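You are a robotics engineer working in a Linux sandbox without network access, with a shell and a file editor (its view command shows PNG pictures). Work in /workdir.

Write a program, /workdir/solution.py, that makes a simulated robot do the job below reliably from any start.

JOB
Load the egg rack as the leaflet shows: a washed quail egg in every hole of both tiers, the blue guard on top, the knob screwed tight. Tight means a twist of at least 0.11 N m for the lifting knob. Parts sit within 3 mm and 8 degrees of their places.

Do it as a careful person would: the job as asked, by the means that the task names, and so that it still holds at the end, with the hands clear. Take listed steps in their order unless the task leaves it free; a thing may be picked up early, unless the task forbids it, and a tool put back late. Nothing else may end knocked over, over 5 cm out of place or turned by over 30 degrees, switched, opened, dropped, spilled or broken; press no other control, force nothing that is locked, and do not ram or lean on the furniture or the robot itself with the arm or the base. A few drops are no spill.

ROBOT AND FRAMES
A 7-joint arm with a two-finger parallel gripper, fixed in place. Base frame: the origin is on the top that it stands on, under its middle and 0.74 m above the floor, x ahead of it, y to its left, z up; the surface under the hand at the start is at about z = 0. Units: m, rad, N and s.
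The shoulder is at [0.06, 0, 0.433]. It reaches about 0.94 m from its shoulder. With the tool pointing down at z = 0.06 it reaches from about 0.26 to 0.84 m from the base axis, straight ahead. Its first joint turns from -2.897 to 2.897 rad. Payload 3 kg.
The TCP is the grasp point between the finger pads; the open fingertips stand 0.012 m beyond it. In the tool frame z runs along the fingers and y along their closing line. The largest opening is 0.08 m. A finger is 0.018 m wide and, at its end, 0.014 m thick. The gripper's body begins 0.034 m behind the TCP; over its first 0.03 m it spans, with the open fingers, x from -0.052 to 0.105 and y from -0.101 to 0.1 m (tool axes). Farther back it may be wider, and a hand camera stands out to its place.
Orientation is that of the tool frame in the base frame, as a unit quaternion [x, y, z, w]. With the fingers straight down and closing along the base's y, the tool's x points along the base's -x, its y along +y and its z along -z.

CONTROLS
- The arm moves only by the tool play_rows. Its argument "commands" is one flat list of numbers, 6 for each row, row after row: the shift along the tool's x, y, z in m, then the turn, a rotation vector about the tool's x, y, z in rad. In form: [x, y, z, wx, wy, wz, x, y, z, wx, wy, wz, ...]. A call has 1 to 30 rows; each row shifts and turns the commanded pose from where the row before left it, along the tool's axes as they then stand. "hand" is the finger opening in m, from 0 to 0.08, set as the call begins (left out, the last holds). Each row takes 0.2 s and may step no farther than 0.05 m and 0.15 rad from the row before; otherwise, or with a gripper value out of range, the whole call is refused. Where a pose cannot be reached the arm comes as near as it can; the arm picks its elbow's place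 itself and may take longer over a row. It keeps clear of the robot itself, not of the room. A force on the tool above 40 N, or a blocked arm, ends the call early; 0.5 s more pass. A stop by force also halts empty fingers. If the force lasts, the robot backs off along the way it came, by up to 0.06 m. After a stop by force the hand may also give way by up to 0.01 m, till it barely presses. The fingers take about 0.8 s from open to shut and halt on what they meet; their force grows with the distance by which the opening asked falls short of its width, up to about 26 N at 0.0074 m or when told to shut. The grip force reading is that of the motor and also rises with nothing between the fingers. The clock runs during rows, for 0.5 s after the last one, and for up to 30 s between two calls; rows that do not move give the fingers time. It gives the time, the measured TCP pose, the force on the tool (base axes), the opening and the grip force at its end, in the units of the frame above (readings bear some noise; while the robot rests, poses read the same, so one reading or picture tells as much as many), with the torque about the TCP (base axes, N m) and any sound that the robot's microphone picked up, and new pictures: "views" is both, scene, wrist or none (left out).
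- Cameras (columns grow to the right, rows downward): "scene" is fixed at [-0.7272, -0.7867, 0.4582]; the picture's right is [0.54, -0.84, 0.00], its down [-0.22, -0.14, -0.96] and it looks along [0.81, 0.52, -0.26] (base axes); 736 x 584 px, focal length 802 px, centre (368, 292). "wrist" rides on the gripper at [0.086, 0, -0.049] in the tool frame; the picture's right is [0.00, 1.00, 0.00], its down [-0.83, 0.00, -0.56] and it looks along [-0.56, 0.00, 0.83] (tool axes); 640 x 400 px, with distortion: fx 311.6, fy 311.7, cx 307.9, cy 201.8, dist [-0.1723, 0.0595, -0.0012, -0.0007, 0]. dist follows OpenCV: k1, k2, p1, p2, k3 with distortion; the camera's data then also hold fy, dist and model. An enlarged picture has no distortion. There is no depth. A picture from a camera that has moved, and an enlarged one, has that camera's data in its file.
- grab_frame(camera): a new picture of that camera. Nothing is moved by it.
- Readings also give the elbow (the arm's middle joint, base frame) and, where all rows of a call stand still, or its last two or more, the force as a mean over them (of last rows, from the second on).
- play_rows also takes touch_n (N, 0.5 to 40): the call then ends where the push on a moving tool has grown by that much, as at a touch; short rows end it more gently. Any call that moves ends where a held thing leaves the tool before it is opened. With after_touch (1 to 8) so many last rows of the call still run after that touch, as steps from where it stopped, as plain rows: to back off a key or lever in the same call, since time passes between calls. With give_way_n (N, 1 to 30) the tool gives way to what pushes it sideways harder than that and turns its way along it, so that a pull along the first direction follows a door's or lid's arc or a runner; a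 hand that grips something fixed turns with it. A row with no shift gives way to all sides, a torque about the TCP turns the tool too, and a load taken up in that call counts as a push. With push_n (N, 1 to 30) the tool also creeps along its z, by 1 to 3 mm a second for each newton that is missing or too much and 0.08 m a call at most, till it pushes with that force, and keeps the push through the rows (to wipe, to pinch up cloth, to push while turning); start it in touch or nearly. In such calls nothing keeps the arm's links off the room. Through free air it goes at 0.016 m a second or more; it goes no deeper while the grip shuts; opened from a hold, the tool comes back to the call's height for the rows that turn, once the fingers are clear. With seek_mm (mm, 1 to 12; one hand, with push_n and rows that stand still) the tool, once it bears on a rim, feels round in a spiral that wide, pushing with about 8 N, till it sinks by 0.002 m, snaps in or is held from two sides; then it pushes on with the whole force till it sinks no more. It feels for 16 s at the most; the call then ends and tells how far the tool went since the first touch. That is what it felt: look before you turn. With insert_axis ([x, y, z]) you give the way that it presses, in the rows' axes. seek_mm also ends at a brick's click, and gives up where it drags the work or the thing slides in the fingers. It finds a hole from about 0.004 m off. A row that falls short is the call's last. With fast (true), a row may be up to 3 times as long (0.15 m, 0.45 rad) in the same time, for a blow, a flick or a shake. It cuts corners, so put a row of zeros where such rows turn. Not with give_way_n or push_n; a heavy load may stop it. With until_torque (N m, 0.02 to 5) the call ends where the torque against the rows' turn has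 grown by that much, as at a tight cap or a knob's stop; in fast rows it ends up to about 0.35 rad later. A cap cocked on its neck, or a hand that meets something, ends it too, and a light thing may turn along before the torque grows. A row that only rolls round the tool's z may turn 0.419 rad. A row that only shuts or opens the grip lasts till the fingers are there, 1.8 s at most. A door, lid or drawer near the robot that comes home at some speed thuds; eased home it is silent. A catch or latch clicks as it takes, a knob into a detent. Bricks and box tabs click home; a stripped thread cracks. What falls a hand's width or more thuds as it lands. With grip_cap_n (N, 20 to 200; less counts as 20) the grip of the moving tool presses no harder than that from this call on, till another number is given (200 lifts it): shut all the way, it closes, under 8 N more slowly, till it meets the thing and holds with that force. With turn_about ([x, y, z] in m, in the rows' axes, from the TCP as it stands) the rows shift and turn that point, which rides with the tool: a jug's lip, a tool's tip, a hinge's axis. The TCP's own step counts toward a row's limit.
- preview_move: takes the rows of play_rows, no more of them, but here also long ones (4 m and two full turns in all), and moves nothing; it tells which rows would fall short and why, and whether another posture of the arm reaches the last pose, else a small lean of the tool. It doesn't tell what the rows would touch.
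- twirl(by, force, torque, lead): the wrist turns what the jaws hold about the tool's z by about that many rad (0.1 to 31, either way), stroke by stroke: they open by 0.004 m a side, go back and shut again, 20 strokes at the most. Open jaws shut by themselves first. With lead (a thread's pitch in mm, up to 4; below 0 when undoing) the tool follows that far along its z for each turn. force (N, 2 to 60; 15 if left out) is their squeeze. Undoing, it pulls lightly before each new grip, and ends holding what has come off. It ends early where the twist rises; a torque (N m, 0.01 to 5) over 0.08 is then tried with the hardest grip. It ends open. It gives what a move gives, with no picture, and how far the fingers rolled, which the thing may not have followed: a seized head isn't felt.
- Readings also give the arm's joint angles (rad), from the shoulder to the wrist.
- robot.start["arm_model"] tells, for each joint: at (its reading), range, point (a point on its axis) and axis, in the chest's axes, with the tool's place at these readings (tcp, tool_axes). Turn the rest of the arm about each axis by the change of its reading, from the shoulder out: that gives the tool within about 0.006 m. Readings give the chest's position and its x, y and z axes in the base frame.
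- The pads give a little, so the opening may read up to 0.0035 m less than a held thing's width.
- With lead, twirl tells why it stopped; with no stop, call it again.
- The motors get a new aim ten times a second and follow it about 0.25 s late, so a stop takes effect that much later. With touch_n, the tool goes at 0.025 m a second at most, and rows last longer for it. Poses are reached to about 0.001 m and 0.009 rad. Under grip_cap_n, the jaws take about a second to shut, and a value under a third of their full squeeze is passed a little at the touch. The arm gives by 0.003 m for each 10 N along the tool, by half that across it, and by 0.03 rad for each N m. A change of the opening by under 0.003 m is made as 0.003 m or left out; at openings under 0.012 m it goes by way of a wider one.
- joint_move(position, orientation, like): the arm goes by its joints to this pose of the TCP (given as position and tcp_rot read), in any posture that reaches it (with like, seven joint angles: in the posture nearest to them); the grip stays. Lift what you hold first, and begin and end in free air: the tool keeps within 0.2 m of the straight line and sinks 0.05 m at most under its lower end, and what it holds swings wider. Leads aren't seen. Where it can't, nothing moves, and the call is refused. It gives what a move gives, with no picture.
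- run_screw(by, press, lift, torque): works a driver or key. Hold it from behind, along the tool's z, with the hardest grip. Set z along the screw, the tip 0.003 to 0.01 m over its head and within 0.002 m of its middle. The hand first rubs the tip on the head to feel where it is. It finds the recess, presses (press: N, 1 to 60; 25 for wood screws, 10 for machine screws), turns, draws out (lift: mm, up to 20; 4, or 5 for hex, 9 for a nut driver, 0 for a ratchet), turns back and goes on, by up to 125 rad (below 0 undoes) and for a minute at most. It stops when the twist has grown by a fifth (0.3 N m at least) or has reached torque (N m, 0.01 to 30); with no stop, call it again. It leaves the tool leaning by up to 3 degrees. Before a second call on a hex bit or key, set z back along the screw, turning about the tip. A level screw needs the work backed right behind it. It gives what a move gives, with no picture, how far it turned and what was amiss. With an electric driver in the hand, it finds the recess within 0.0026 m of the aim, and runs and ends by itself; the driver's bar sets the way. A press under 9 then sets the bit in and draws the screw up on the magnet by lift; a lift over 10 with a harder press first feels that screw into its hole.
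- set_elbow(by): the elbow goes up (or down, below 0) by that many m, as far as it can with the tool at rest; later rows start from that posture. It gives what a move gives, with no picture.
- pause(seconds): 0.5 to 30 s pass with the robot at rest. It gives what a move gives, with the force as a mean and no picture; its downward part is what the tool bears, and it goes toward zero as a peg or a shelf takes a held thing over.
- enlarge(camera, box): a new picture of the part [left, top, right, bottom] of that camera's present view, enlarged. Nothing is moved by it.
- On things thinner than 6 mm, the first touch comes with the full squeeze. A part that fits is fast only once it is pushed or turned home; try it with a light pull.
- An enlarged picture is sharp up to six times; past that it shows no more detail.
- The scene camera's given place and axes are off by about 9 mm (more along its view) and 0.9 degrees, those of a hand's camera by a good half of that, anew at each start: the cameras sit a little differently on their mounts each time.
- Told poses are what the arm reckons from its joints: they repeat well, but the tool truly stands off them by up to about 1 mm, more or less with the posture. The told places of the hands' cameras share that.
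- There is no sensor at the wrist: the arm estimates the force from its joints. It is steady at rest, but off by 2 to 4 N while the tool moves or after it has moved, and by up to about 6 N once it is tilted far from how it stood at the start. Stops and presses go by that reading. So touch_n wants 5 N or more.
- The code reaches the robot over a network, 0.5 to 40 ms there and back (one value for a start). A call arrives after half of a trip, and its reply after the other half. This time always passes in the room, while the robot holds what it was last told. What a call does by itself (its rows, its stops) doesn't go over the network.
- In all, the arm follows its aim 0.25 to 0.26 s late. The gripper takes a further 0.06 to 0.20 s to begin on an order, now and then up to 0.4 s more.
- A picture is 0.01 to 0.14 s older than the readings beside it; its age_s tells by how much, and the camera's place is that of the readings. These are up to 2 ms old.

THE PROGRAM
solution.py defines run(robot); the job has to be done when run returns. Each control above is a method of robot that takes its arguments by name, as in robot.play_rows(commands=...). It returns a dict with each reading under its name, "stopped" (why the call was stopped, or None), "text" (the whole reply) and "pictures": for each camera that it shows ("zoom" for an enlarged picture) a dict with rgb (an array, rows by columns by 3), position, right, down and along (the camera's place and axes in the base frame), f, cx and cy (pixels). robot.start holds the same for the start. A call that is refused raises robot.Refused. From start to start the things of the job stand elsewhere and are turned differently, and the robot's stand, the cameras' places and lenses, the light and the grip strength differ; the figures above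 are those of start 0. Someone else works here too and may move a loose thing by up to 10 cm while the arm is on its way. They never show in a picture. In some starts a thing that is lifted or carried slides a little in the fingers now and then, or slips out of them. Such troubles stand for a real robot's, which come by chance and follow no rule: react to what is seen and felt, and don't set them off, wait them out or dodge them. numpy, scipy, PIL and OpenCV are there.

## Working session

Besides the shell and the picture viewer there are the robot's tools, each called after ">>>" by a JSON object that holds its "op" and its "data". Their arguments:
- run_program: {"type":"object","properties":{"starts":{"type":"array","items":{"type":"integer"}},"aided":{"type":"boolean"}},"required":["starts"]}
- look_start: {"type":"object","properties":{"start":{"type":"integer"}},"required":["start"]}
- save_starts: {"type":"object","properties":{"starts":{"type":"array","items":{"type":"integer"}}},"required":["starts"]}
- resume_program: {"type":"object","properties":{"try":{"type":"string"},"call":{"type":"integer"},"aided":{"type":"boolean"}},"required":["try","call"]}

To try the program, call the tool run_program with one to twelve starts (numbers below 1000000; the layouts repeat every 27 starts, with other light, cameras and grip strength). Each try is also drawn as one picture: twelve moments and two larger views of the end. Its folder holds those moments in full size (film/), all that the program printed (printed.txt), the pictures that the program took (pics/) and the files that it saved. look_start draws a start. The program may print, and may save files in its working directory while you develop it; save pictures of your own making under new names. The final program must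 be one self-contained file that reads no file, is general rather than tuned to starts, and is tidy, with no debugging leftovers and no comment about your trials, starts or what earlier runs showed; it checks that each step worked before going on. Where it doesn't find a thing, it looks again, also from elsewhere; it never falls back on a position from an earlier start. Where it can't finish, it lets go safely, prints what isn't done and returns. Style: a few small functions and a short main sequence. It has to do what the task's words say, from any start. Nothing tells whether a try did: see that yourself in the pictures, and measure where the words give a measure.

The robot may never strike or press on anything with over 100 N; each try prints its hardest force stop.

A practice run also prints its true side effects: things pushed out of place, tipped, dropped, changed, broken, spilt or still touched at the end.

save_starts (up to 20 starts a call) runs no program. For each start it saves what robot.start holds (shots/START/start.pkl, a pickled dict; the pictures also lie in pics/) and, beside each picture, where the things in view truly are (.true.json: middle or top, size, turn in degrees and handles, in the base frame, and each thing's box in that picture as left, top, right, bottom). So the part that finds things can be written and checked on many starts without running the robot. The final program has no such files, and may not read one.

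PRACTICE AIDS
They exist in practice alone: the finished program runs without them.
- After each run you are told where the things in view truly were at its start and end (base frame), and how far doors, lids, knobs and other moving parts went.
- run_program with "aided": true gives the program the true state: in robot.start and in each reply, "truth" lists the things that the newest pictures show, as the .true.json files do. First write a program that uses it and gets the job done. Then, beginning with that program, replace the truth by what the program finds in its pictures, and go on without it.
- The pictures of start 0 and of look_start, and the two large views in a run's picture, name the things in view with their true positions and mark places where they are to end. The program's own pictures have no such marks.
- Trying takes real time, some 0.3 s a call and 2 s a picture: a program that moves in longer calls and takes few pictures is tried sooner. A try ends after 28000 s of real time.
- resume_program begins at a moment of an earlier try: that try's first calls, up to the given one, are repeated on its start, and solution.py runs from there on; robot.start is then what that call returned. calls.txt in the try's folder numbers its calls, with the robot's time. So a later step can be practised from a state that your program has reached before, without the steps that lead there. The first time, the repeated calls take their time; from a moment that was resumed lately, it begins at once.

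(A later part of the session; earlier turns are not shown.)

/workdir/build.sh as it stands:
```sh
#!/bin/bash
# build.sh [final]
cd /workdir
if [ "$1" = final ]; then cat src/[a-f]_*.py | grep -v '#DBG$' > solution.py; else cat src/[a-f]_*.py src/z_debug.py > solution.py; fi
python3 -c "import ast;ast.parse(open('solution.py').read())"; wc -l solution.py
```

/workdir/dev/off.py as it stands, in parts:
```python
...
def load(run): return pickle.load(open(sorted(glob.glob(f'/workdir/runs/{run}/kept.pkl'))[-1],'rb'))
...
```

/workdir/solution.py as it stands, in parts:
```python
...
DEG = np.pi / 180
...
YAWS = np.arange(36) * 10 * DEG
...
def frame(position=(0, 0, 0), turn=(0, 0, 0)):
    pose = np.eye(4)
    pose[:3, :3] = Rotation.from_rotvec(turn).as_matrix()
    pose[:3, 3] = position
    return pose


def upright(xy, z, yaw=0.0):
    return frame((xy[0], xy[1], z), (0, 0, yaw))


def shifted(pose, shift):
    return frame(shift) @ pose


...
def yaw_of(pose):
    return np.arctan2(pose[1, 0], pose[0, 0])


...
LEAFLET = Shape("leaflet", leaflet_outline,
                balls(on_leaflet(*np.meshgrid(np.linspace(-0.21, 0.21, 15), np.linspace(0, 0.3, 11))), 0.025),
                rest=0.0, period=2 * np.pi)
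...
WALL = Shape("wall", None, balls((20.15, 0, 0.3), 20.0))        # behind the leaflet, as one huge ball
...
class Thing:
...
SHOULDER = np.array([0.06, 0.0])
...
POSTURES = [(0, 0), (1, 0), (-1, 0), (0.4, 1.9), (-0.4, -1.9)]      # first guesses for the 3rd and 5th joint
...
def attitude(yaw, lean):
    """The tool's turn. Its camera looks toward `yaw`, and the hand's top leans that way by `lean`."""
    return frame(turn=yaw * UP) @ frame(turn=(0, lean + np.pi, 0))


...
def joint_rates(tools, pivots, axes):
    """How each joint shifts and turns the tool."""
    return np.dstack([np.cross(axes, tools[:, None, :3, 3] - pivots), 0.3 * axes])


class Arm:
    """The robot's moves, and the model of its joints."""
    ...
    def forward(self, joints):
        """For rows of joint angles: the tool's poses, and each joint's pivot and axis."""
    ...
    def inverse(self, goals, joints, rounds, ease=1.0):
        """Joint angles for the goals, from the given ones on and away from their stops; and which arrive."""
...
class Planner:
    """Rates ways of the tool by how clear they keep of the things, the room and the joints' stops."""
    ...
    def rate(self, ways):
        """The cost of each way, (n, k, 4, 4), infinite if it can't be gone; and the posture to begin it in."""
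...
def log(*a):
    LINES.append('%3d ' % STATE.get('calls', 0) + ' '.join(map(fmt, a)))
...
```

>>> {"op": "resume_program", "data": {"try": "026_start103", "call": 620, "aided": true}}

```text
start 103: the program ran to its end; ended at 993 s after 122 calls; force stops 0; side effects: none; picture: runs/039_start103/film.png
truly, at the start (base frame, m): egg rack foot middle [0.351, 0.077, 0.067], turned -65.0 degrees; egg tier middle [0.256, -0.115, 0.027], turned -90.0 degrees; washed quail egg middle [0.214, 0.378, 0.03], turned -90.0 degrees; washed quail egg middle [0.214, 0.326, 0.03], turned 0.0 degrees; washed quail egg middle [0.214, 0.274, 0.03], turned 90.0 degrees; washed quail egg middle [0.214, 0.222, 0.03], turned 180.0 degrees; washed quail egg middle [0.266, 0.378, 0.03], turned -90.0 degrees; washed quail egg middle [0.266, 0.326, 0.03], turned 0.0 degrees; egg tier middle [0.256, -0.275, 0.027], turned -90.0 degrees; washed quail egg middle [0.266, 0.274, 0.03], turned 90.0 degrees; washed quail egg middle [0.266, 0.222, 0.03], turned 180.0 degrees; washed quail egg middle [0.318, 0.378, 0.03], turned -90.0 degrees; washed quail egg middle [0.318, 0.326, 0.03], turned 0.0 degrees; washed quail egg middle [0.318, 0.274, 0.03], turned 90.0 degrees; washed quail egg middle [0.318, 0.222, 0.03], turned 180.0 degrees; orange spacer middle [0.357, -0.339, 0.018], turned -9.0 degrees
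truly, at the end (base frame, m): egg rack foot middle [0.366, 0.111, 0.067], turned -101.0 degrees; egg tier middle [0.367, 0.111, 0.041], turned 19.0 degrees; washed quail egg middle [0.323, 0.096, 0.036], turned 89.0 degrees; washed quail egg middle [0.377, 0.156, 0.085], turned 30.0 degrees; washed quail egg middle [0.401, 0.08, 0.084], turned 142.0 degrees; washed quail egg middle [0.332, 0.141, 0.035], turned -36.0 degrees; washed quail egg middle [0.376, 0.156, 0.036], turned -16.0 degrees; egg tier middle [0.367, 0.111, 0.089], turned -163.0 degrees; washed quail egg middle [0.323, 0.097, 0.085], turned -60.0 degrees; washed quail egg middle [0.357, 0.066, 0.084], turned 146.0 degrees; washed quail egg middle [0.41, 0.126, 0.035], turned -166.0 degrees; washed quail egg middle [0.333, 0.142, 0.085], turned -4.0 degrees; washed quail egg middle [0.411, 0.125, 0.085], turned -28.0 degrees; blue egg guard middle [0.367, 0.111, 0.114], turned -102.0 degrees; lifting knob middle [0.366, 0.111, 0.137], turned 77.0 degrees; green egg board middle [0.269, 0.302, 0.016], turned -90.0 degrees
rack [0.363, 0.11] -65.0 rel 185.0 eggs 2
20.02  [5.3, -5.7, -3.1] 0.07 rack [0.363, 0.108] -68.0 rel 122.0 eggs 4
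36.03  [2.5, -5.8, 1.0] 0.06 rack [0.365, 0.11] -66.0 rel 280.0 eggs 4
37.00  [6.4, 1.2, 9.2] 0.18 rack [0.365, 0.11] -66.0 rel 225.0 eggs 4
37.34  [-4.4, -2.5, 24.0] 0.05 rack [0.363, 0.108] -70.0 rel 210.0 eggs 4
37.69  [-1.9, 1.0, 6.6] 0.37 rack [0.363, 0.108] -70.0 rel 191.0 eggs 4
38.03  [-1.6, -1.9, 5.7] 0.53 rack [0.366, 0.111] -79.0 rel 182.0 eggs 4
38.37  [7.7, 2.4, 11.5] 0.6 rack [0.365, 0.109] -83.0 rel 182.0 eggs 5
38.71  [1.2, -1.1, 3.1] 0.66 rack [0.362, 0.108] -92.0 rel 179.0 eggs 5
39.04  [0.0, -0.3, 4.4] 0.39 rack [0.366, 0.111] -101.0 rel 178.0 eggs 5
10/0.22 0/0.14 10/0.17 -4/0.00 16/0.07 -8/0.25 15/0.18 -4/0.10 12/-0.05 10/0.07 2/0.00 11/0.05 0/0.03 8/0.08 7/0.08 6/0.09
```

>>> {"op": "resume_program", "data": {"try": "026_start101", "call": 708, "aided": true}}

```text
start 101: the program ran to its end; ended at 1081 s after 122 calls; force stops 0; side effects: none; picture: runs/040_start101/film.png
truly, at the start (base frame, m): egg rack foot middle [0.312, 0.129, 0.067], turned -99.0 degrees; egg tier middle [0.227, -0.08, 0.027], turned -85.0 degrees; washed quail egg middle [0.214, 0.428, 0.03], turned -90.0 degrees; washed quail egg middle [0.214, 0.376, 0.03], turned 0.0 degrees; washed quail egg middle [0.214, 0.324, 0.03], turned 90.0 degrees; washed quail egg middle [0.214, 0.272, 0.03], turned 180.0 degrees; washed quail egg middle [0.266, 0.428, 0.03], turned -90.0 degrees; washed quail egg middle [0.266, 0.376, 0.03], turned 0.0 degrees; egg tier middle [0.241, -0.239, 0.027], turned -85.0 degrees; washed quail egg middle [0.266, 0.324, 0.03], turned 90.0 degrees; washed quail egg middle [0.266, 0.272, 0.03], turned 180.0 degrees; washed quail egg middle [0.318, 0.428, 0.03], turned -90.0 degrees; washed quail egg middle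 [0.318, 0.376, 0.03], turned 0.0 degrees; washed quail egg middle [0.318, 0.324, 0.03], turned 90.0 degrees; washed quail egg middle [0.318, 0.272, 0.03], turned 180.0 degrees; orange spacer middle [0.393, -0.169, 0.018], turned -86.0 degrees
truly, at the end (base frame, m): egg rack foot middle [0.365, 0.119, 0.067], turned -124.0 degrees; egg tier middle [0.365, 0.119, 0.089], turned -123.0 degrees; washed quail egg middle [0.34, 0.08, 0.035], turned 122.0 degrees; washed quail egg middle [0.344, 0.16, 0.035], turned 32.0 degrees; washed quail egg middle [0.34, 0.081, 0.085], turned 22.0 degrees; washed quail egg middle [0.319, 0.121, 0.036], turned 90.0 degrees; egg tier middle [0.365, 0.119, 0.041], turned -2.0 degrees; washed quail egg middle [0.39, 0.158, 0.036], turned 58.0 degrees; washed quail egg middle [0.32, 0.122, 0.084], turned 4.0 degrees; washed quail egg middle [0.345, 0.16, 0.085], turned -34.0 degrees; washed quail egg middle [0.386, 0.078, 0.085], turned -49.0 degrees; washed quail egg middle [0.391, 0.157, 0.084], turned 50.0 degrees; washed quail egg middle [0.411, 0.116, 0.084], turned -173.0 degrees; blue egg guard middle [0.365, 0.119, 0.114], turned -64.0 degrees; lifting knob middle [0.365, 0.119, 0.137], turned 165.0 degrees; egg rack leaflet middle [0.62, 0.121, 0.133], turned -85.0 degrees
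rack [0.363, 0.118] -101.0 rel 296.0 eggs 3
20.00  [3.6, -5.6, 4.3] -0.06 rack [0.363, 0.118] -102.0 rel 235.0 eggs 3
36.04  [-1.3, -5.2, 5.2] -0.11 rack [0.362, 0.118] -101.0 rel 36.0 eggs 3
37.00  [-1.1, 3.9, 6.7] 0.15 rack [0.362, 0.118] -101.0 rel 340.0 eggs 3
37.34  [-8.0, -3.2, 10.1] -0.01 rack [0.362, 0.118] -101.0 rel 321.0 eggs 3
37.69  [-1.6, -0.5, -0.6] 0.19 rack [0.364, 0.117] -111.0 rel 312.0 eggs 5
38.03  [2.7, -1.8, 12.5] 0.32 rack [0.364, 0.117] -111.0 rel 294.0 eggs 4
38.37  [-0.7, 0.2, 0.6] 0.28 rack [0.361, 0.117] -116.0 rel 294.0 eggs 4
38.71  [-10.0, -0.2, 6.6] 0.13 rack [0.363, 0.118] -119.0 rel 294.0 eggs 5
39.06  [-3.9, -1.0, 1.0] 0.27 rack [0.365, 0.119] -124.0 rel 289.0 eggs 5
9/-0.01 0/-0.09 5/0.01 5/-0.02 2/-0.16 8/0.05 3/-0.10 8/-0.11 4/-0.16 3/-0.14 6/0.01 1/-0.14 3/-0.04 2/-0.03 4/-0.15 5/0.02
```

```bash
cd /workdir && ./build.sh >/dev/null && cat > /tmp/sv2.py <<'EOF'
import pickle, re, sys, numpy as np, glob
sys.path.insert(0,'/workdir')
import solution as S
from solution import *
class R: pass
def pose(s):
    x,y,z,a,t=s.split(); return frame((float(x)/1e3,float(y)/1e3,float(z)/1e3),(0,0,float(a[1:])*DEG))
for d in sorted(glob.glob('/workdir/runs/026_*')+glob.glob('/workdir/runs/022_*')+glob.glob('/workdir/runs/021_*')):
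    L=open(d+'/log.txt').read()
    if 'twirl' not in L: continue
    r=R(); r.start=pickle.load(open(d+'/kept.pkl','rb'))['start']; arm=S.Arm(r)
    rack=pose(re.findall(r'sight rack \((.*?)\)',L)[-1])
    if np.linalg.norm(rack[:2,3]-SHOULDER)>0.38: continue
    leaf=pose(re.findall(r'scenery leaflet \((.*?)\)',L)[-1]); board=pose(re.findall(r'scenery egg board \((.*?)\)',L)[-1])
    things=[Thing(LEAFLET,leaf),Thing(WALL,upright(leaf[:2,3],0,yaw_of(board)))]
    P=Planner(arm,things,0.046,None,0)
    out=[]
    for seeds in ([(0,0)],[(1,0)],[(-1,0)],[(1.2,-1.3)],[(-1.2,1.3)],[(1.9,1.5)],[(-1.9,-1.5)]):
        S.POSTURES[:]=seeds
        ways=[[shifted(attitude(yaw-a,0),np.r_[rack[:2,3],z]) for a,z in ((0,0.2),(0,0.149),(0.7,0.149),(1.4,0.149))] for yaw in YAWS]
        c,q=P.rate(ways); k=c.argmin()
        if np.isfinite(c[k]):
            qq=arm.inverse(ways[k][1][None],q[k][None],8,0.3)[0]
            out.append('%.2f:q3=%.1f,sv%.0f'%(c[k],qq[0,2],1000*np.linalg.svd(joint_rates(*arm.forward(qq)),compute_uv=False)[0,-1]))
        else: out.append('-')
    print(d[-12:],'%.3f'%np.linalg.norm(rack[:2,3]-SHOULDER),*out)
EOF
python3 /tmp/sv2.py
```

```text
/021_start29 0.330 0.65:q3=0.0,sv37 0.68:q3=0.2,sv33 0.70:q3=-0.2,sv33 1.28:q3=1.3,sv141 0.44:q3=-1.2,sv81 - 0.42:q3=-1.1,sv62
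/021_start32 0.312 0.93:q3=0.0,sv30 0.89:q3=0.1,sv28 0.94:q3=-0.1,sv28 - 0.50:q3=-1.3,sv93 - 0.54:q3=-1.1,sv64
/021_start35 0.309 1.01:q3=0.0,sv28 1.00:q3=0.1,sv27 0.97:q3=-0.1,sv27 - 0.46:q3=-1.3,sv95 - 0.50:q3=-1.2,sv66
/021_start41 0.329 0.67:q3=0.0,sv36 0.71:q3=0.2,sv33 0.70:q3=-0.2,sv33 1.30:q3=1.3,sv127 0.35:q3=-1.2,sv81 - 0.42:q3=-1.1,sv62
/021_start42 0.327 0.67:q3=-0.0,sv36 0.71:q3=0.2,sv32 0.73:q3=-0.2,sv32 - 0.37:q3=-1.2,sv82 - 0.49:q3=-1.0,sv55
/021_start44 0.320 0.76:q3=-0.0,sv33 0.79:q3=0.1,sv30 0.80:q3=-0.1,sv30 - 0.39:q3=-1.2,sv87 1.05:q3=2.7,sv29 0.41:q3=-1.1,sv66
/021_start51 0.326 0.70:q3=0.0,sv35 0.74:q3=0.2,sv32 0.75:q3=-0.2,sv32 - 0.96:q3=-0.9,sv45 - 0.95:q3=-0.9,sv45
/021_start52 0.328 0.65:q3=-0.0,sv36 0.67:q3=0.2,sv33 0.73:q3=-0.2,sv33 1.37:q3=1.3,sv139 0.53:q3=-1.1,sv66 - 0.44:q3=-1.1,sv64
/021_start53 0.353 0.45:q3=0.0,sv46 0.49:q3=0.2,sv42 0.50:q3=-0.2,sv42 0.56:q3=1.0,sv67 0.38:q3=-1.0,sv67 0.69:q3=0.7,sv47 0.56:q3=-0.8,sv49
/022_start29 0.357 0.44:q3=0.0,sv47 0.48:q3=0.2,sv43 0.48:q3=-0.2,sv43 0.57:q3=1.0,sv66 0.39:q3=-1.0,sv66 0.77:q3=0.7,sv47 0.60:q3=-2.1,sv76
/022_start42 0.326 0.68:q3=-0.0,sv35 0.72:q3=0.2,sv32 0.74:q3=-0.2,sv32 - 0.37:q3=-1.2,sv83 - 0.48:q3=-1.0,sv56
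/022_start52 0.328 0.65:q3=-0.0,sv36 0.66:q3=0.2,sv33 0.73:q3=-0.2,sv33 1.34:q3=1.3,sv139 0.53:q3=-1.1,sv66 - 0.44:q3=-1.1,sv63
/022_start60 0.335 0.60:q3=-0.0,sv38 0.64:q3=0.2,sv35 0.66:q3=-0.2,sv35 1.04:q3=1.3,sv137 0.34:q3=-1.1,sv77 1.04:q3=1.0,sv52 0.46:q3=-1.0,sv58
/022_start63 0.323 0.71:q3=-0.0,sv34 0.72:q3=0.1,sv31 0.80:q3=-0.1,sv31 - 0.42:q3=-1.2,sv86 - 0.50:q3=-1.1,sv58
026_start101 0.325 0.71:q3=0.0,sv35 0.73:q3=0.2,sv32 0.75:q3=-0.2,sv32 - 0.49:q3=-1.2,sv84 - 0.41:q3=-1.1,sv65
026_start103 0.324 0.71:q3=-0.0,sv34 0.71:q3=0.1,sv31 0.80:q3=-0.1,sv31 - 0.46:q3=-1.2,sv78 - 0.45:q3=-1.1,sv66
026_start105 0.326 0.70:q3=-0.0,sv35 0.73:q3=0.2,sv32 0.74:q3=-0.2,sv32 - 0.96:q3=-0.9,sv45 - 0.96:q3=-0.9,sv45
026_start106 0.326 0.68:q3=-0.0,sv35 0.69:q3=0.2,sv32 0.75:q3=-0.2,sv32 - 0.77:q3=-1.0,sv55 - 0.71:q3=-1.1,sv64
/026_start35 0.310 1.00:q3=0.0,sv29 0.98:q3=0.1,sv27 0.95:q3=-0.1,sv27 - 0.46:q3=-1.3,sv94 - 0.50:q3=-1.2,sv66
/026_start70 0.310 1.00:q3=0.0,sv29 0.99:q3=0.1,sv27 0.95:q3=-0.1,sv27 - 0.46:q3=-1.3,sv94 - 0.49:q3=-1.2,sv66
/026_start98 0.321 0.75:q3=0.0,sv33 0.77:q3=0.1,sv30 0.80:q3=-0.1,sv30 - 0.39:q3=-1.2,sv87 1.13:q3=2.7,sv29 0.42:q3=-1.1,sv66
```

```bash
cd /workdir && ls && wc -l src/*.py && cat src/a_head.py src/f_job.py
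```

```text
build.sh
dev
pics
runs
shots
solution.py
src
src_011
src_014
src_018
src_021
src_022
src_025
start0
v
   84 src/a_head.py
  257 src/b_shapes.py
  272 src/c_vision.py
  252 src/d_arm.py
  275 src/e_cell.py
  435 src/f_job.py
   45 src/z_debug.py
 1620 total
"""Load the egg rack: tier, six eggs, spacer, tier, six eggs, guard, knob.

Lengths are in m, angles in rad, poses are 4x4 matrices. A thing's frame lies in
the middle of its underside, with z up.
"""
from collections import Counter
from contextlib import suppress
from copy import copy
from dataclasses import dataclass
from itertools import chain, islice, product
from typing import Callable

import cv2
import numpy as np
from scipy.optimize import least_squares
from scipy.spatial.distance import cdist
from scipy.spatial.transform import Rotation

DEG = np.pi / 180
SIXTH = 60 * DEG
UP = np.array([0.0, 0.0, 1.0])
YAWS = np.arange(36) * 10 * DEG
inv = np.linalg.inv


class Trouble(Exception):
    """A step did not work."""


class Lost(Trouble):
    """A part is not where it was thought to be."""


# ---------------------------------------------------------------- geometry

def frame(position=(0, 0, 0), turn=(0, 0, 0)):
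    pose = np.eye(4)
    pose[:3, :3] = Rotation.from_rotvec(turn).as_matrix()
    pose[:3, 3] = position
    return pose


def upright(xy, z, yaw=0.0):
    return frame((xy[0], xy[1], z), (0, 0, yaw))


def shifted(pose, shift):
    return frame(shift) @ pose


def nudged(pose, step):
    """The pose shifted by step[:3] and turned about its origin by step[3:], in base axes."""
    return frame(pose[:3, 3] + step[:3], step[3:]) @ frame(-pose[:3, 3]) @ pose


def apply(pose, points):
    return np.asarray(points) @ pose[:3, :3].T + pose[:3, 3]


def unit(vector):
    return vector / (np.linalg.norm(vector) + 1e-12)


def yaw_of(pose):
    return np.arctan2(pose[1, 0], pose[0, 0])


def tilt_of(pose):
    return np.arccos(min(1.0, abs(pose[2, 2])))


def apart(a, b):
    """The distance between two poses, as seen from above."""
    return np.linalg.norm(a[:2, 3] - b[:2, 3])


def polar(radius, angle, z=0.0):
    return np.stack(np.broadcast_arrays(radius * np.cos(angle), radius * np.sin(angle), z), -1)


def wrapped(angle, period=2 * np.pi):
    return (angle + period / 2) % period - period / 2


# ---------------------------------------------------------------- handling

KNOB_TORQUE = 0.19          # N m
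THREAD_LENGTH = 0.0053      # the knob meets its thread this far above its seat
ATTEMPTS = 10


def grasp_on(shape, turn, lean, offset=0.0):
    """The tool's pose for gripping a part, in the part's frame."""
    tool = attitude(turn, lean)
    pads = polar(offset, turn, shape.tips + 0.009 * (np.cos(lean) + abs(np.sin(lean))))
    return shifted(tool, pads - apply(tool, PAD))


def raised_for(part, grasp):
    """How far the hand has to stay above its grasp of a leaning part, lest a fingertip touch what that rests on."""
    tips = np.array(list(product(*finger_boxes(part.shape.opening)[0].T)))
    lowest = apply(part.pose @ grasp, np.vstack([tips, tips * [1, -1, 1]]))[:, 2].min()
    return max(0.0, part.shape.underside(part.pose) + (0.0098 if part.shape is EGG else 0.0025) - lowest)


def endwise(grip):
    """Whether the fingers are on the two ends of a part that lies on its side."""
    return abs(grip[1, 2]) > 0.7


def misfit(shape, grip, opening):
    """How far the fingers' opening is from what it would read with the part between them."""
    return abs(opening - shape.height - 0.001) - 0.002 if endwise(grip) else abs(opening - shape.width + 0.001)


def overturn(shape, grip):
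    """By how much the hand falls short of holding a toppled part upright, when it leans as far as it may."""
    lean = np.pi if endwise(grip) else np.arctan2(grip[0, 2], -grip[2, 2])
    return np.clip(lean, -20 * DEG, 45 * DEG) - lean if shape.tilts else 0.0


def awkward(part):
    """Whether the part in the hand has to be taken anew before it can go on."""
    if part.shape is KNOB:
        return part.pose[2, 2] > -np.cos(7 * DEG) or abs(part.pose[0, 3]) > 0.003
    return abs(overturn(part.shape, part.pose)) > 10 * DEG


def backed(tool, distance):
    return tool @ frame((0, 0, -distance))


def picking_way(part, grasp):
    """In along the fingers, up, and out from under the arm's plate."""
    tool = shifted(part.pose @ grasp, raised_for(part, grasp) * UP)
    away = np.r_[part.pose[:2, 3] - np.clip(part.pose[:2, 3], *STAND), 0]
    gap = np.linalg.norm(away) + 1e-9
    out = away / gap * max(0, part.shape.radius + 0.03 - gap)
    return [backed(tool, 0.08), backed(tool, 0.02), tool,
            shifted(tool, 0.04 * UP), shifted(tool, 0.04 * UP + out), shifted(tool, 0.08 * UP + out)]


def rate_picking(bench, part, grasps):
    costs, postures = bench.planner(part.shape.opening, part).rate([picking_way(part, grasp) for grasp in grasps])
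    return costs + [150 * raised_for(part, grasp) for grasp in grasps], postures


def placing_way(shape, place, grip):
    """Down from over the post, and back along the fingers."""
    seat = place @ inv(grip)
    above = shifted(seat, ((0.135 if shape is EGG else STUD_TOP + 0.025) - place[2, 3]) * UP)
    if shape is not EGG and tilt_of(seat) < 20 * DEG:       # the palm stops short of the stud
        seat[2, 3] = max(seat[2, 3], STUD_TOP - 0.029)
    return [above, (above + seat) / 2, seat, backed(seat, 0.015), backed(seat, 0.045)] + [above] * (shape is EGG)


def places_for(bench, shape, slot):
    """The poses in which a part may go into a slot of the rack."""
    turns = bench.post_yaw + np.arange(6) * SIXTH if shape.period else YAWS
    return [frame(apply(bench.rack.pose, slot), turn * UP) for turn in turns]


def rate_placing(bench, shape, slot, grip, without=None):
    ways = [placing_way(shape, place, grip) for place in places_for(bench, shape, slot)]
    return bench.planner(shape.width + 0.006, without).rate(ways)


def choose_grasp(bench, parts, slot, leans):
    """The part, and the way to take it, that is clearest both where it lies and at the rack."""
    best, shape = (np.inf,), parts[0].shape
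    turns = np.arange(12) * 30 * DEG if shape.period else YAWS[::2 if shape is EGG else 1]
    for lean, offset in product(np.array(leans) * DEG, [0] if shape is EGG else [0, 0.004, -0.004]):
        dislike = (2 * abs(lean - leans[0] * DEG) + 150 * abs(offset)) * (10 if shape is KNOB else 1)
        if dislike > best[0]:
            continue
        grasps = [grasp_on(shape, turn, lean, offset) for turn in turns]
        placing = [rate_placing(bench, shape, slot, inv(grasp), parts[0])[0].min() + dislike + extra
                   for grasp, extra in zip(grasps[:2 if shape.period else 1], (0, 0.3))]
        for part in (part for part in parts if min(placing) < best[0]):
            costs, postures = rate_picking(bench, part, grasps)
            costs += np.resize(placing, len(turns))
            k = costs.argmin()
            if costs[k] < best[0]:
                best = (costs[k], part, grasps[k], postures[k])
                more = (min(placing), part.pose, 'yaw', turns[k] / DEG, 'lean', lean / DEG, postures[k], 'offset', offset * 1000) #DBG
    log('grasp', shape.name, *([best[0], *more] if len(best) > 1 else ['none'])) #DBG
    if len(best) == 1:
        raise Lost("there is no clear way to take the " + shape.name)
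    return best[1:]


def choose_rescue(bench, part):
    """The way to take a toppled part from which the hand can turn it most nearly upright; failing that, its ends."""
    heading, grasps = np.arctan2(-part.pose[0, 1], part.pose[1, 1]), []
    for turn, lean in product(YAWS[::9 if tilt_of(part.pose) > 1 else 2], range(-20, 40, 5)):
        grasp = inv(part.pose) @ attitude(heading + turn, lean * DEG)
        waist = part.shape.height / 2 if endwise(inv(grasp)) else part.shape.height - 0.008
        grasps.append(shifted(grasp, waist * UP - apply(grasp, PAD)))
    costs, postures = rate_picking(bench, part, grasps)
    k = np.argmin(costs + [10 * abs(overturn(part.shape, inv(grasp))) for grasp in grasps])
    log('rescue', part.shape.name, costs[k], part.pose @ grasps[k], overturn(part.shape, inv(grasps[k])) / DEG, postures[k]) #DBG
    if not np.isfinite(costs[k]):
        raise Lost("there is no clear way to take the toppled " + part.shape.name)
    return part, grasps[k], postures[k]


def pick(bench, parts, slot, leans):
    arm, shape, toppled = bench.arm, parts[0].shape, parts[0].pose[2, 2] < 0.5
    part, grasp, posture = choose_rescue(bench, parts[0]) if toppled else choose_grasp(bench, parts, slot, leans)
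    bench.travel(posture)
    axis = part.pose[:3, 2]
    if bench.sight(part) > 0.02:
        raise Lost("the " + shape.name + " is not where it was")
    if axis @ part.pose[:3, 2] < np.cos(7 * DEG):
        raise Trouble("the " + shape.name + " lies another way than was thought")
    way = picking_way(part, grasp)
    log('  raised', raised_for(part, grasp) * 1000) if raised_for(part, grasp) else 0 #DBG
    if not arm.reaches(way):
        raise Trouble("the " + shape.name + " is out of reach")
    bench.check(arm.move(backed(way[2], 0.055), backed(way[2], 0.03), step=0.015, hand=shape.opening))
    if arm.move(way[2], step=0.005, touch_n=10) or np.linalg.norm((arm.pose - way[2])[:3, 3]) > 0.004:
        arm.move(way[1], way[0], step=0.015)
        raise Lost("the fingers don't get round the " + shape.name)
    log('  at grasp', (arm.pose[:3, 3] - way[2][:3, 3]) * 1000, arm.force) #DBG
    grip = inv(arm.pose) @ part.pose
    grip[1, 3] -= apply(grip, shape.height / 2 * UP)[1]
    arm.grip(0.0, grip_cap_n=20 if shape is EGG else 200)
    log('  gripped', arm.opening * 1000, arm.force) #DBG
    if misfit(shape, grip, arm.opening) > 0.003:
        arm.grip(max(shape.opening, arm.opening + 0.006))
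        arm.move(way[1], way[0], step=0.015)
        raise Lost("the fingers missed the " + shape.name)
    if part in bench.loose:
        bench.loose.remove(part)
        bench.taken_from = np.r_[part.middle()[:2], shape.underside(part.pose)]
    bench.held = Thing(shape, grip, part.skin)
    bench.check(arm.move(*way[3:], step=0.015))


def bring(bench, slot):
    """Carry the held part over its slot, and measure it and the rack there. Gives its place."""
    arm, shape = bench.arm, bench.held.shape
    costs, postures = rate_placing(bench, shape, slot, bench.held.pose)
    k = costs.argmin()
    log('place', costs[k], postures[k]) #DBG
    if not np.isfinite(costs[k]):
        raise Trouble("there is no clear way to put the " + shape.name + " on")
    if shape is TIER:
        above = arm.forward(postures[k][None])[0][0]
        bench.face(apply(bench.rack.pose, 0.12 * UP), (0.17, 0.2, 0.24), [shifted(above, -above[:3, 3])])
    else:
        bench.travel(postures[k])
    if bench.sight(bench.rack) > 0.004:
        bench.measure_rack()
        if not bench.mounted and room_for_rack(bench).any():
            set_down(bench)
            make_room(bench)
        raise Trouble("the rack is not where it was")
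    if shape is TIER:
        bench.travel(postures[k])
    bench.measure_held()
    if awkward(bench.held):
        raise Trouble("the " + shape.name + " has slid in the fingers")
    return places_for(bench, shape, slot)[k]


def lower(bench, place):
    """Set the held part down in its place. Where it can be pressed home, it has to be felt to bear."""
    arm, shape = bench.arm, bench.held.shape
    above, _, seat, *_ = placing_way(shape, place, bench.held.pose)
    home = place @ inv(bench.held.pose)
    near = shifted(home, (0.008 if shape is EGG else STUD_TOP + 0.008 - place[2, 3]) * UP)
    bench.check(arm.move(above, step=0.01) or arm.move(near, step=0.015))
    press = 0.0005 if shape is EGG or seat[2, 3] > home[2, 3] + 0.001 else 0.0045
    seat = shifted(seat, THREAD_LENGTH * UP * (shape is KNOB))
    for _ in range(1 if shape is EGG else 2):
        arm.move(shifted(seat, -press * UP), step=0.004, touch_n=8)
        log('  lowered', shape.name, (arm.pose[:3, 3] - seat[:3, 3]) * 1000, arm.force) #DBG
        if shape is KNOB and arm.pose[2, 3] > seat[2, 3] + 0.003:
            arm.note(bench.robot.play_rows(commands=[0.0] * 30, push_n=8, seek_mm=2))
        if -0.003 < arm.pose[2, 3] - seat[2, 3] < (0.0015 if shape is EGG and bench.attempt < 2 else 0.003):
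            return
    bench.picture() #DBG
    arm.move(shifted(arm.pose, (above[2, 3] - arm.pose[2, 3]) * UP), step=0.008)
    raise Trouble("the " + shape.name + " does not come to rest in its place")


def screw(bench):
    """Turn the knob down its thread till it is tight."""
    arm, rolled = bench.arm, 0.0
    for _ in range(6):
        reply = arm.note(bench.robot.twirl(by=31, torque=KNOB_TORQUE, lead=1.0))
        rolled += reply["fingers rolled"]
        log('  twirl', arm.pose, rolled, reply['stopped']) #DBG
        if "torque asked for" in (reply["stopped"] or ""):
            break
        if "nothing" in (reply["stopped"] or ""):
            raise Lost("the knob has left the fingers")
    else:
        raise Trouble("the knob does not get tight")
    if rolled < 25:
        arm.note(bench.robot.twirl(by=-31, lead=-1.0))
        arm.move(shifted(arm.pose, 0.04 * UP), step=0.005)
        raise Trouble("the knob binds before it is down")
    bench.rack.pose[:2, 3] = arm.pose[:2, 3]        # the rack goes along with the knob a little


def let_go(bench, place):
    arm, part = bench.arm, bench.held
    way = placing_way(part.shape, place, inv(arm.pose) @ place)
    arm.grip(part.shape.opening)
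    bench.held = None
    bench.mount_part(Thing(part.shape, place, part.skin))
    bench.check(arm.move(way[3], step=0.005) or arm.move(*way[4:]))


def confirm(bench, part):
    """Check that a part sits in its place, and give its pose. One that doesn't is wanted again."""
    pose = bench.inspect(part)
    if pose is None:
        with suppress(Trouble):
            bench.measure_rack()
        pose = bench.inspect(part)
    if pose is None:
        bench.unmount(part)
        raise Lost("can't see the " + part.shape.name + " in its place")
    return pose


def take_out(bench, egg, pose, leans):
    """Lift an egg out of its hole again."""
    bench.unmount(egg)
    try:
        pick(bench, [Thing(EGG, pose, egg.skin)], egg.pose[:3, 3], leans)
    finally:
        if not bench.held:
            bench.mount_part(Thing(EGG, bench.rack.pose @ egg.pose, egg.skin))


def free_spots(bench, shape):
    """Spots of the tray with room for a part, the handiest first."""
    tray = bench.scenery[0]
    grid = apply(tray.pose, [(x, y, TRAY_TOP) for x, y in product(np.arange(-0.08, 0.09, 0.02), repeat=2)])
    room = ball_gaps(grid[:, None], shape.radius, np.vstack([thing.bulk() for thing in [tray, *bench.loose]]))
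    handy = np.minimum(room, 0.04) - 0.1 * abs(np.linalg.norm(grid[:, :2] - SHOULDER, axis=1) - 0.4)
    return [grid[k] for k in np.argsort(-handy) if room[k] > 0.005]


def set_down(bench):
    """Stand an egg back where it came from, and another held part on the tray, as nearly upright as may be."""
    arm, shape, grip = bench.arm, bench.held.shape, bench.held.pose
    spots = (free_spots(bench, shape)[:6] if shape is not EGG else []) or [bench.taken_from]
    tip = (attitude(0, 0) if endwise(grip) else inv(grip) @ frame(turn=(0, overturn(shape, grip), 0))) @ grip
    places = list(product(spots, YAWS[::2]))
    ways = [picking_way(Thing(shape, shape.resting(spot, frame(turn=yaw * UP) @ tip)), inv(grip))[::-1]
            for spot, yaw in places]
    costs, postures = bench.planner(shape.opening).rate(ways)
    k = costs.argmin()
    if not np.isfinite(costs[k]):
        raise Trouble("there is no clear way to set the " + shape.name + " down")
    bench.travel(postures[k])
    bench.check(arm.move(*ways[k][1:3], step=0.015))
    arm.move(shifted(ways[k][3], -0.001 * UP), step=0.004, touch_n=8)
    log('set down', ways[k][3] @ grip, (arm.pose - ways[k][3])[:3, 3] * 1000, arm.force) #DBG
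    arm.grip(shape.opening)
    bench.loose.append(Thing(shape, frame(places[k][0], places[k][1] * UP), bench.held.skin))
    bench.held = None
    bench.check(arm.move(*ways[k][4:], step=0.015))


def room_for_rack(bench):
    """A short shift that gives the rack room toward the arm and the leaflet, and keeps off the other things."""
    tray, board, leaflet, _ = bench.scenery
    others = [thing.bulk()[:, :3] for thing in [*bench.loose, leaflet]]
    others += [apply(thing.pose, thing.shape.outline(None)[:, 0]) for thing in (tray, board)]
    lengths = np.r_[0, 0.015:0.11:0.01][:, None]
    shifts = polar(lengths, YAWS)
    spots = bench.rack.pose[:3, 3] + shifts
    gaps = np.linalg.norm(spots[:, :, None, :2] - np.vstack(others)[:, :2], axis=3).min(2)
    reach = np.linalg.norm(spots[..., :2] - SHOULDER, axis=2)
    lack = np.maximum(0, 0.305 - reach) + np.maximum(0, apply(inv(leaflet.pose), spots)[..., 0] + 0.13)
    costs = 2 * lack + np.maximum(0, 0.325 - reach) + 0.2 * lengths + 1.2 * np.maximum(0, lengths - 0.035)
    costs[np.minimum.accumulate(gaps) < min(0.08, gaps[0, 0])] = np.inf
    return shifts.reshape(-1, 3)[costs.argmin()] * (lack[0, 0] > 0)


def make_room(bench):
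    """Move the rack a little, if it stands where the arm can't work over it."""
    bench.measure_rack()
    arm, rack, shift = bench.arm, bench.rack, room_for_rack(bench)
    if not shift.any():
        return
    goal = shifted(rack.pose, shift)
    grasps = [rack.pose @ grasp_on(rack.shape, turn * SIXTH, 45 * DEG) for turn in range(6)]
    ways = [[backed(grasp, 0.08), grasp, shifted(grasp, 0.005 * UP), shifted(grasp, 0.005 * UP + shift),
             shifted(grasp, shift), backed(shifted(grasp, shift), 0.05)] for grasp in grasps]
    costs, postures = bench.planner(0.035, without=rack).rate(ways)
    way = ways[costs.argmin()]
    log('room', rack.pose, shift * 1000, costs.min(), postures[costs.argmin()]) #DBG
    if not np.isfinite(costs.min()):
        raise Trouble("there is no clear way to take the rack")
    bench.travel(postures[costs.argmin()])
    if bench.sight(rack) > 0.003:
        raise Trouble("the rack is not where it was")
    stopped = arm.move(backed(way[1], 0.03), step=0.015, hand=0.035) or arm.move(way[1], step=0.005, touch_n=10)
    if not stopped:
        arm.grip(0.0, grip_cap_n=200)
        log('  gripped', arm.opening * 1000, arm.force) #DBG
        if abs(arm.opening - rack.shape.width) < 0.003 and not arm.move(*way[2:4], step=0.005):
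            arm.move(way[4], step=0.002)
            rack.pose = goal
        arm.grip(0.035)
    bench.check(arm.move(backed(arm.pose, 0.08), step=0.015))
    bench.measure_rack()
    if apart(rack.pose, goal) > 0.012:
        raise Trouble("the rack has not come along")


def fetch(bench, shape, slot, leans):
    """Have a part of this shape in the hand, in a grip that will do."""
    if bench.held and bench.attempt in (3, 6):
        set_down(bench)
    for _ in range(3):
        if not bench.held:
            if not bench.stocked:
                bench.take_stock()
            pick(bench, [part for part in bench.loose if part.shape is shape], slot, leans)
        if not awkward(bench.held):
            return
        set_down(bench)
    raise Trouble("can't get a good grip of the " + shape.name)


def put_on(bench, shape, slot, leans):
    """Bring a part to its slot of the rack. The hand leans by one of these angles (degrees), at best the first."""
    if not bench.in_slot(slot):
        fetch(bench, shape, slot, leans)
        place = bring(bench, slot)
        lower(bench, place)
        if shape is KNOB:
            screw(bench)
            place = frame(apply(bench.rack.pose, slot))
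        let_go(bench, place)
    return confirm(bench, bench.in_slot(slot))


def stand_egg(bench, slot, leans, limit):
    """Have an egg in a hole, askew by no more than the limit (degrees); later attempts allow a little more."""
    if bench.in_slot(slot):
        bench.look_down(apply(bench.rack.pose, slot[2] * UP))
    pose = put_on(bench, EGG, slot, leans)
    if tilt_of(pose) > (limit + 0.5 * bench.attempt) * DEG:
        take_out(bench, bench.in_slot(slot), pose, leans)
        raise Trouble("the egg stood askew")


def recover(bench, trouble):
    """Note what a trouble means: a part may have left the fingers, or not be where it was."""
    arm = bench.arm
    arm.rest()
    bench.picture() #DBG
    dropped = bench.held and misfit(bench.held.shape, bench.held.pose, arm.opening) > 0.006
    if dropped:
        bench.held = None
    if dropped or isinstance(trouble, Lost):
        bench.stocked = False
    if not bench.held and arm.opening < 0.03:
        arm.grip(0.035)


def persist(bench, step, *arguments):
    """Do a step, and try again where it doesn't work."""
    for bench.attempt in range(ATTEMPTS):
        try:
            return step(bench, *arguments)
        except (Trouble, bench.robot.Refused) as trouble:
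            log('TROUBLE', str(trouble)) #DBG
            recover(bench, trouble)
            reason = str(trouble)
    raise Trouble(reason)


def fill_tier(bench, level, leans):
    """Stand an egg in each hole, the nearest first. A second round rights any that has been shaken askew."""
    outward = np.arctan2(*(bench.rack.pose[:2, 3] - SHOULDER)[::-1])
    holes = round((outward - yaw_of(bench.rack.pose)) / SIXTH) + np.array([3, 4, 2, 5, 1, 0])
    for limit, slot in product((3.5, 4.5), polar(HOLE_CIRCLE, holes * SIXTH, level + EGG_IN_TIER)):
        persist(bench, stand_egg, slot, leans, limit)


def stand_back(bench):
    """Put down what the hand still holds, and take the hand out of the way."""
    if bench.held:
        set_down(bench)
    if bench.rack:
        bench.overview(bench.rack.pose[:3, 3])


def run(robot):
    bench = Bench(robot)
    try:
        persist(bench, Bench.get_bearings)
        persist(bench, Bench.take_stock)
        persist(bench, make_room)
        persist(bench, put_on, TIER, LOWER_SEAT * UP, (45, 0))
        fill_tier(bench, LOWER_SEAT, (10, 20, 30, 45))
        persist(bench, put_on, SPACER, SPACER_SEAT * UP, (45, 15, 0))
        persist(bench, put_on, TIER, UPPER_SEAT * UP, (45, 0))
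        fill_tier(bench, UPPER_SEAT, (0, 10, 20, 30, 45))
        persist(bench, put_on, GUARD, GUARD_SEAT * UP, (0,))
        persist(bench, put_on, KNOB, KNOB_SEAT * UP, (0, 40))
        print("The rack is loaded and its knob is tight.")
    except Trouble as trouble:
        missing = Counter(shape.name for shape in bench.wanted)
        print(f"Not finished: {trouble}. Still to go on:", ", ".join(f"{n} x {name}" for name, n in missing.items()))
    try:
        persist(bench, stand_back)
    except Trouble as trouble:
        print(f"The hand is not clear: {trouble}.")
```

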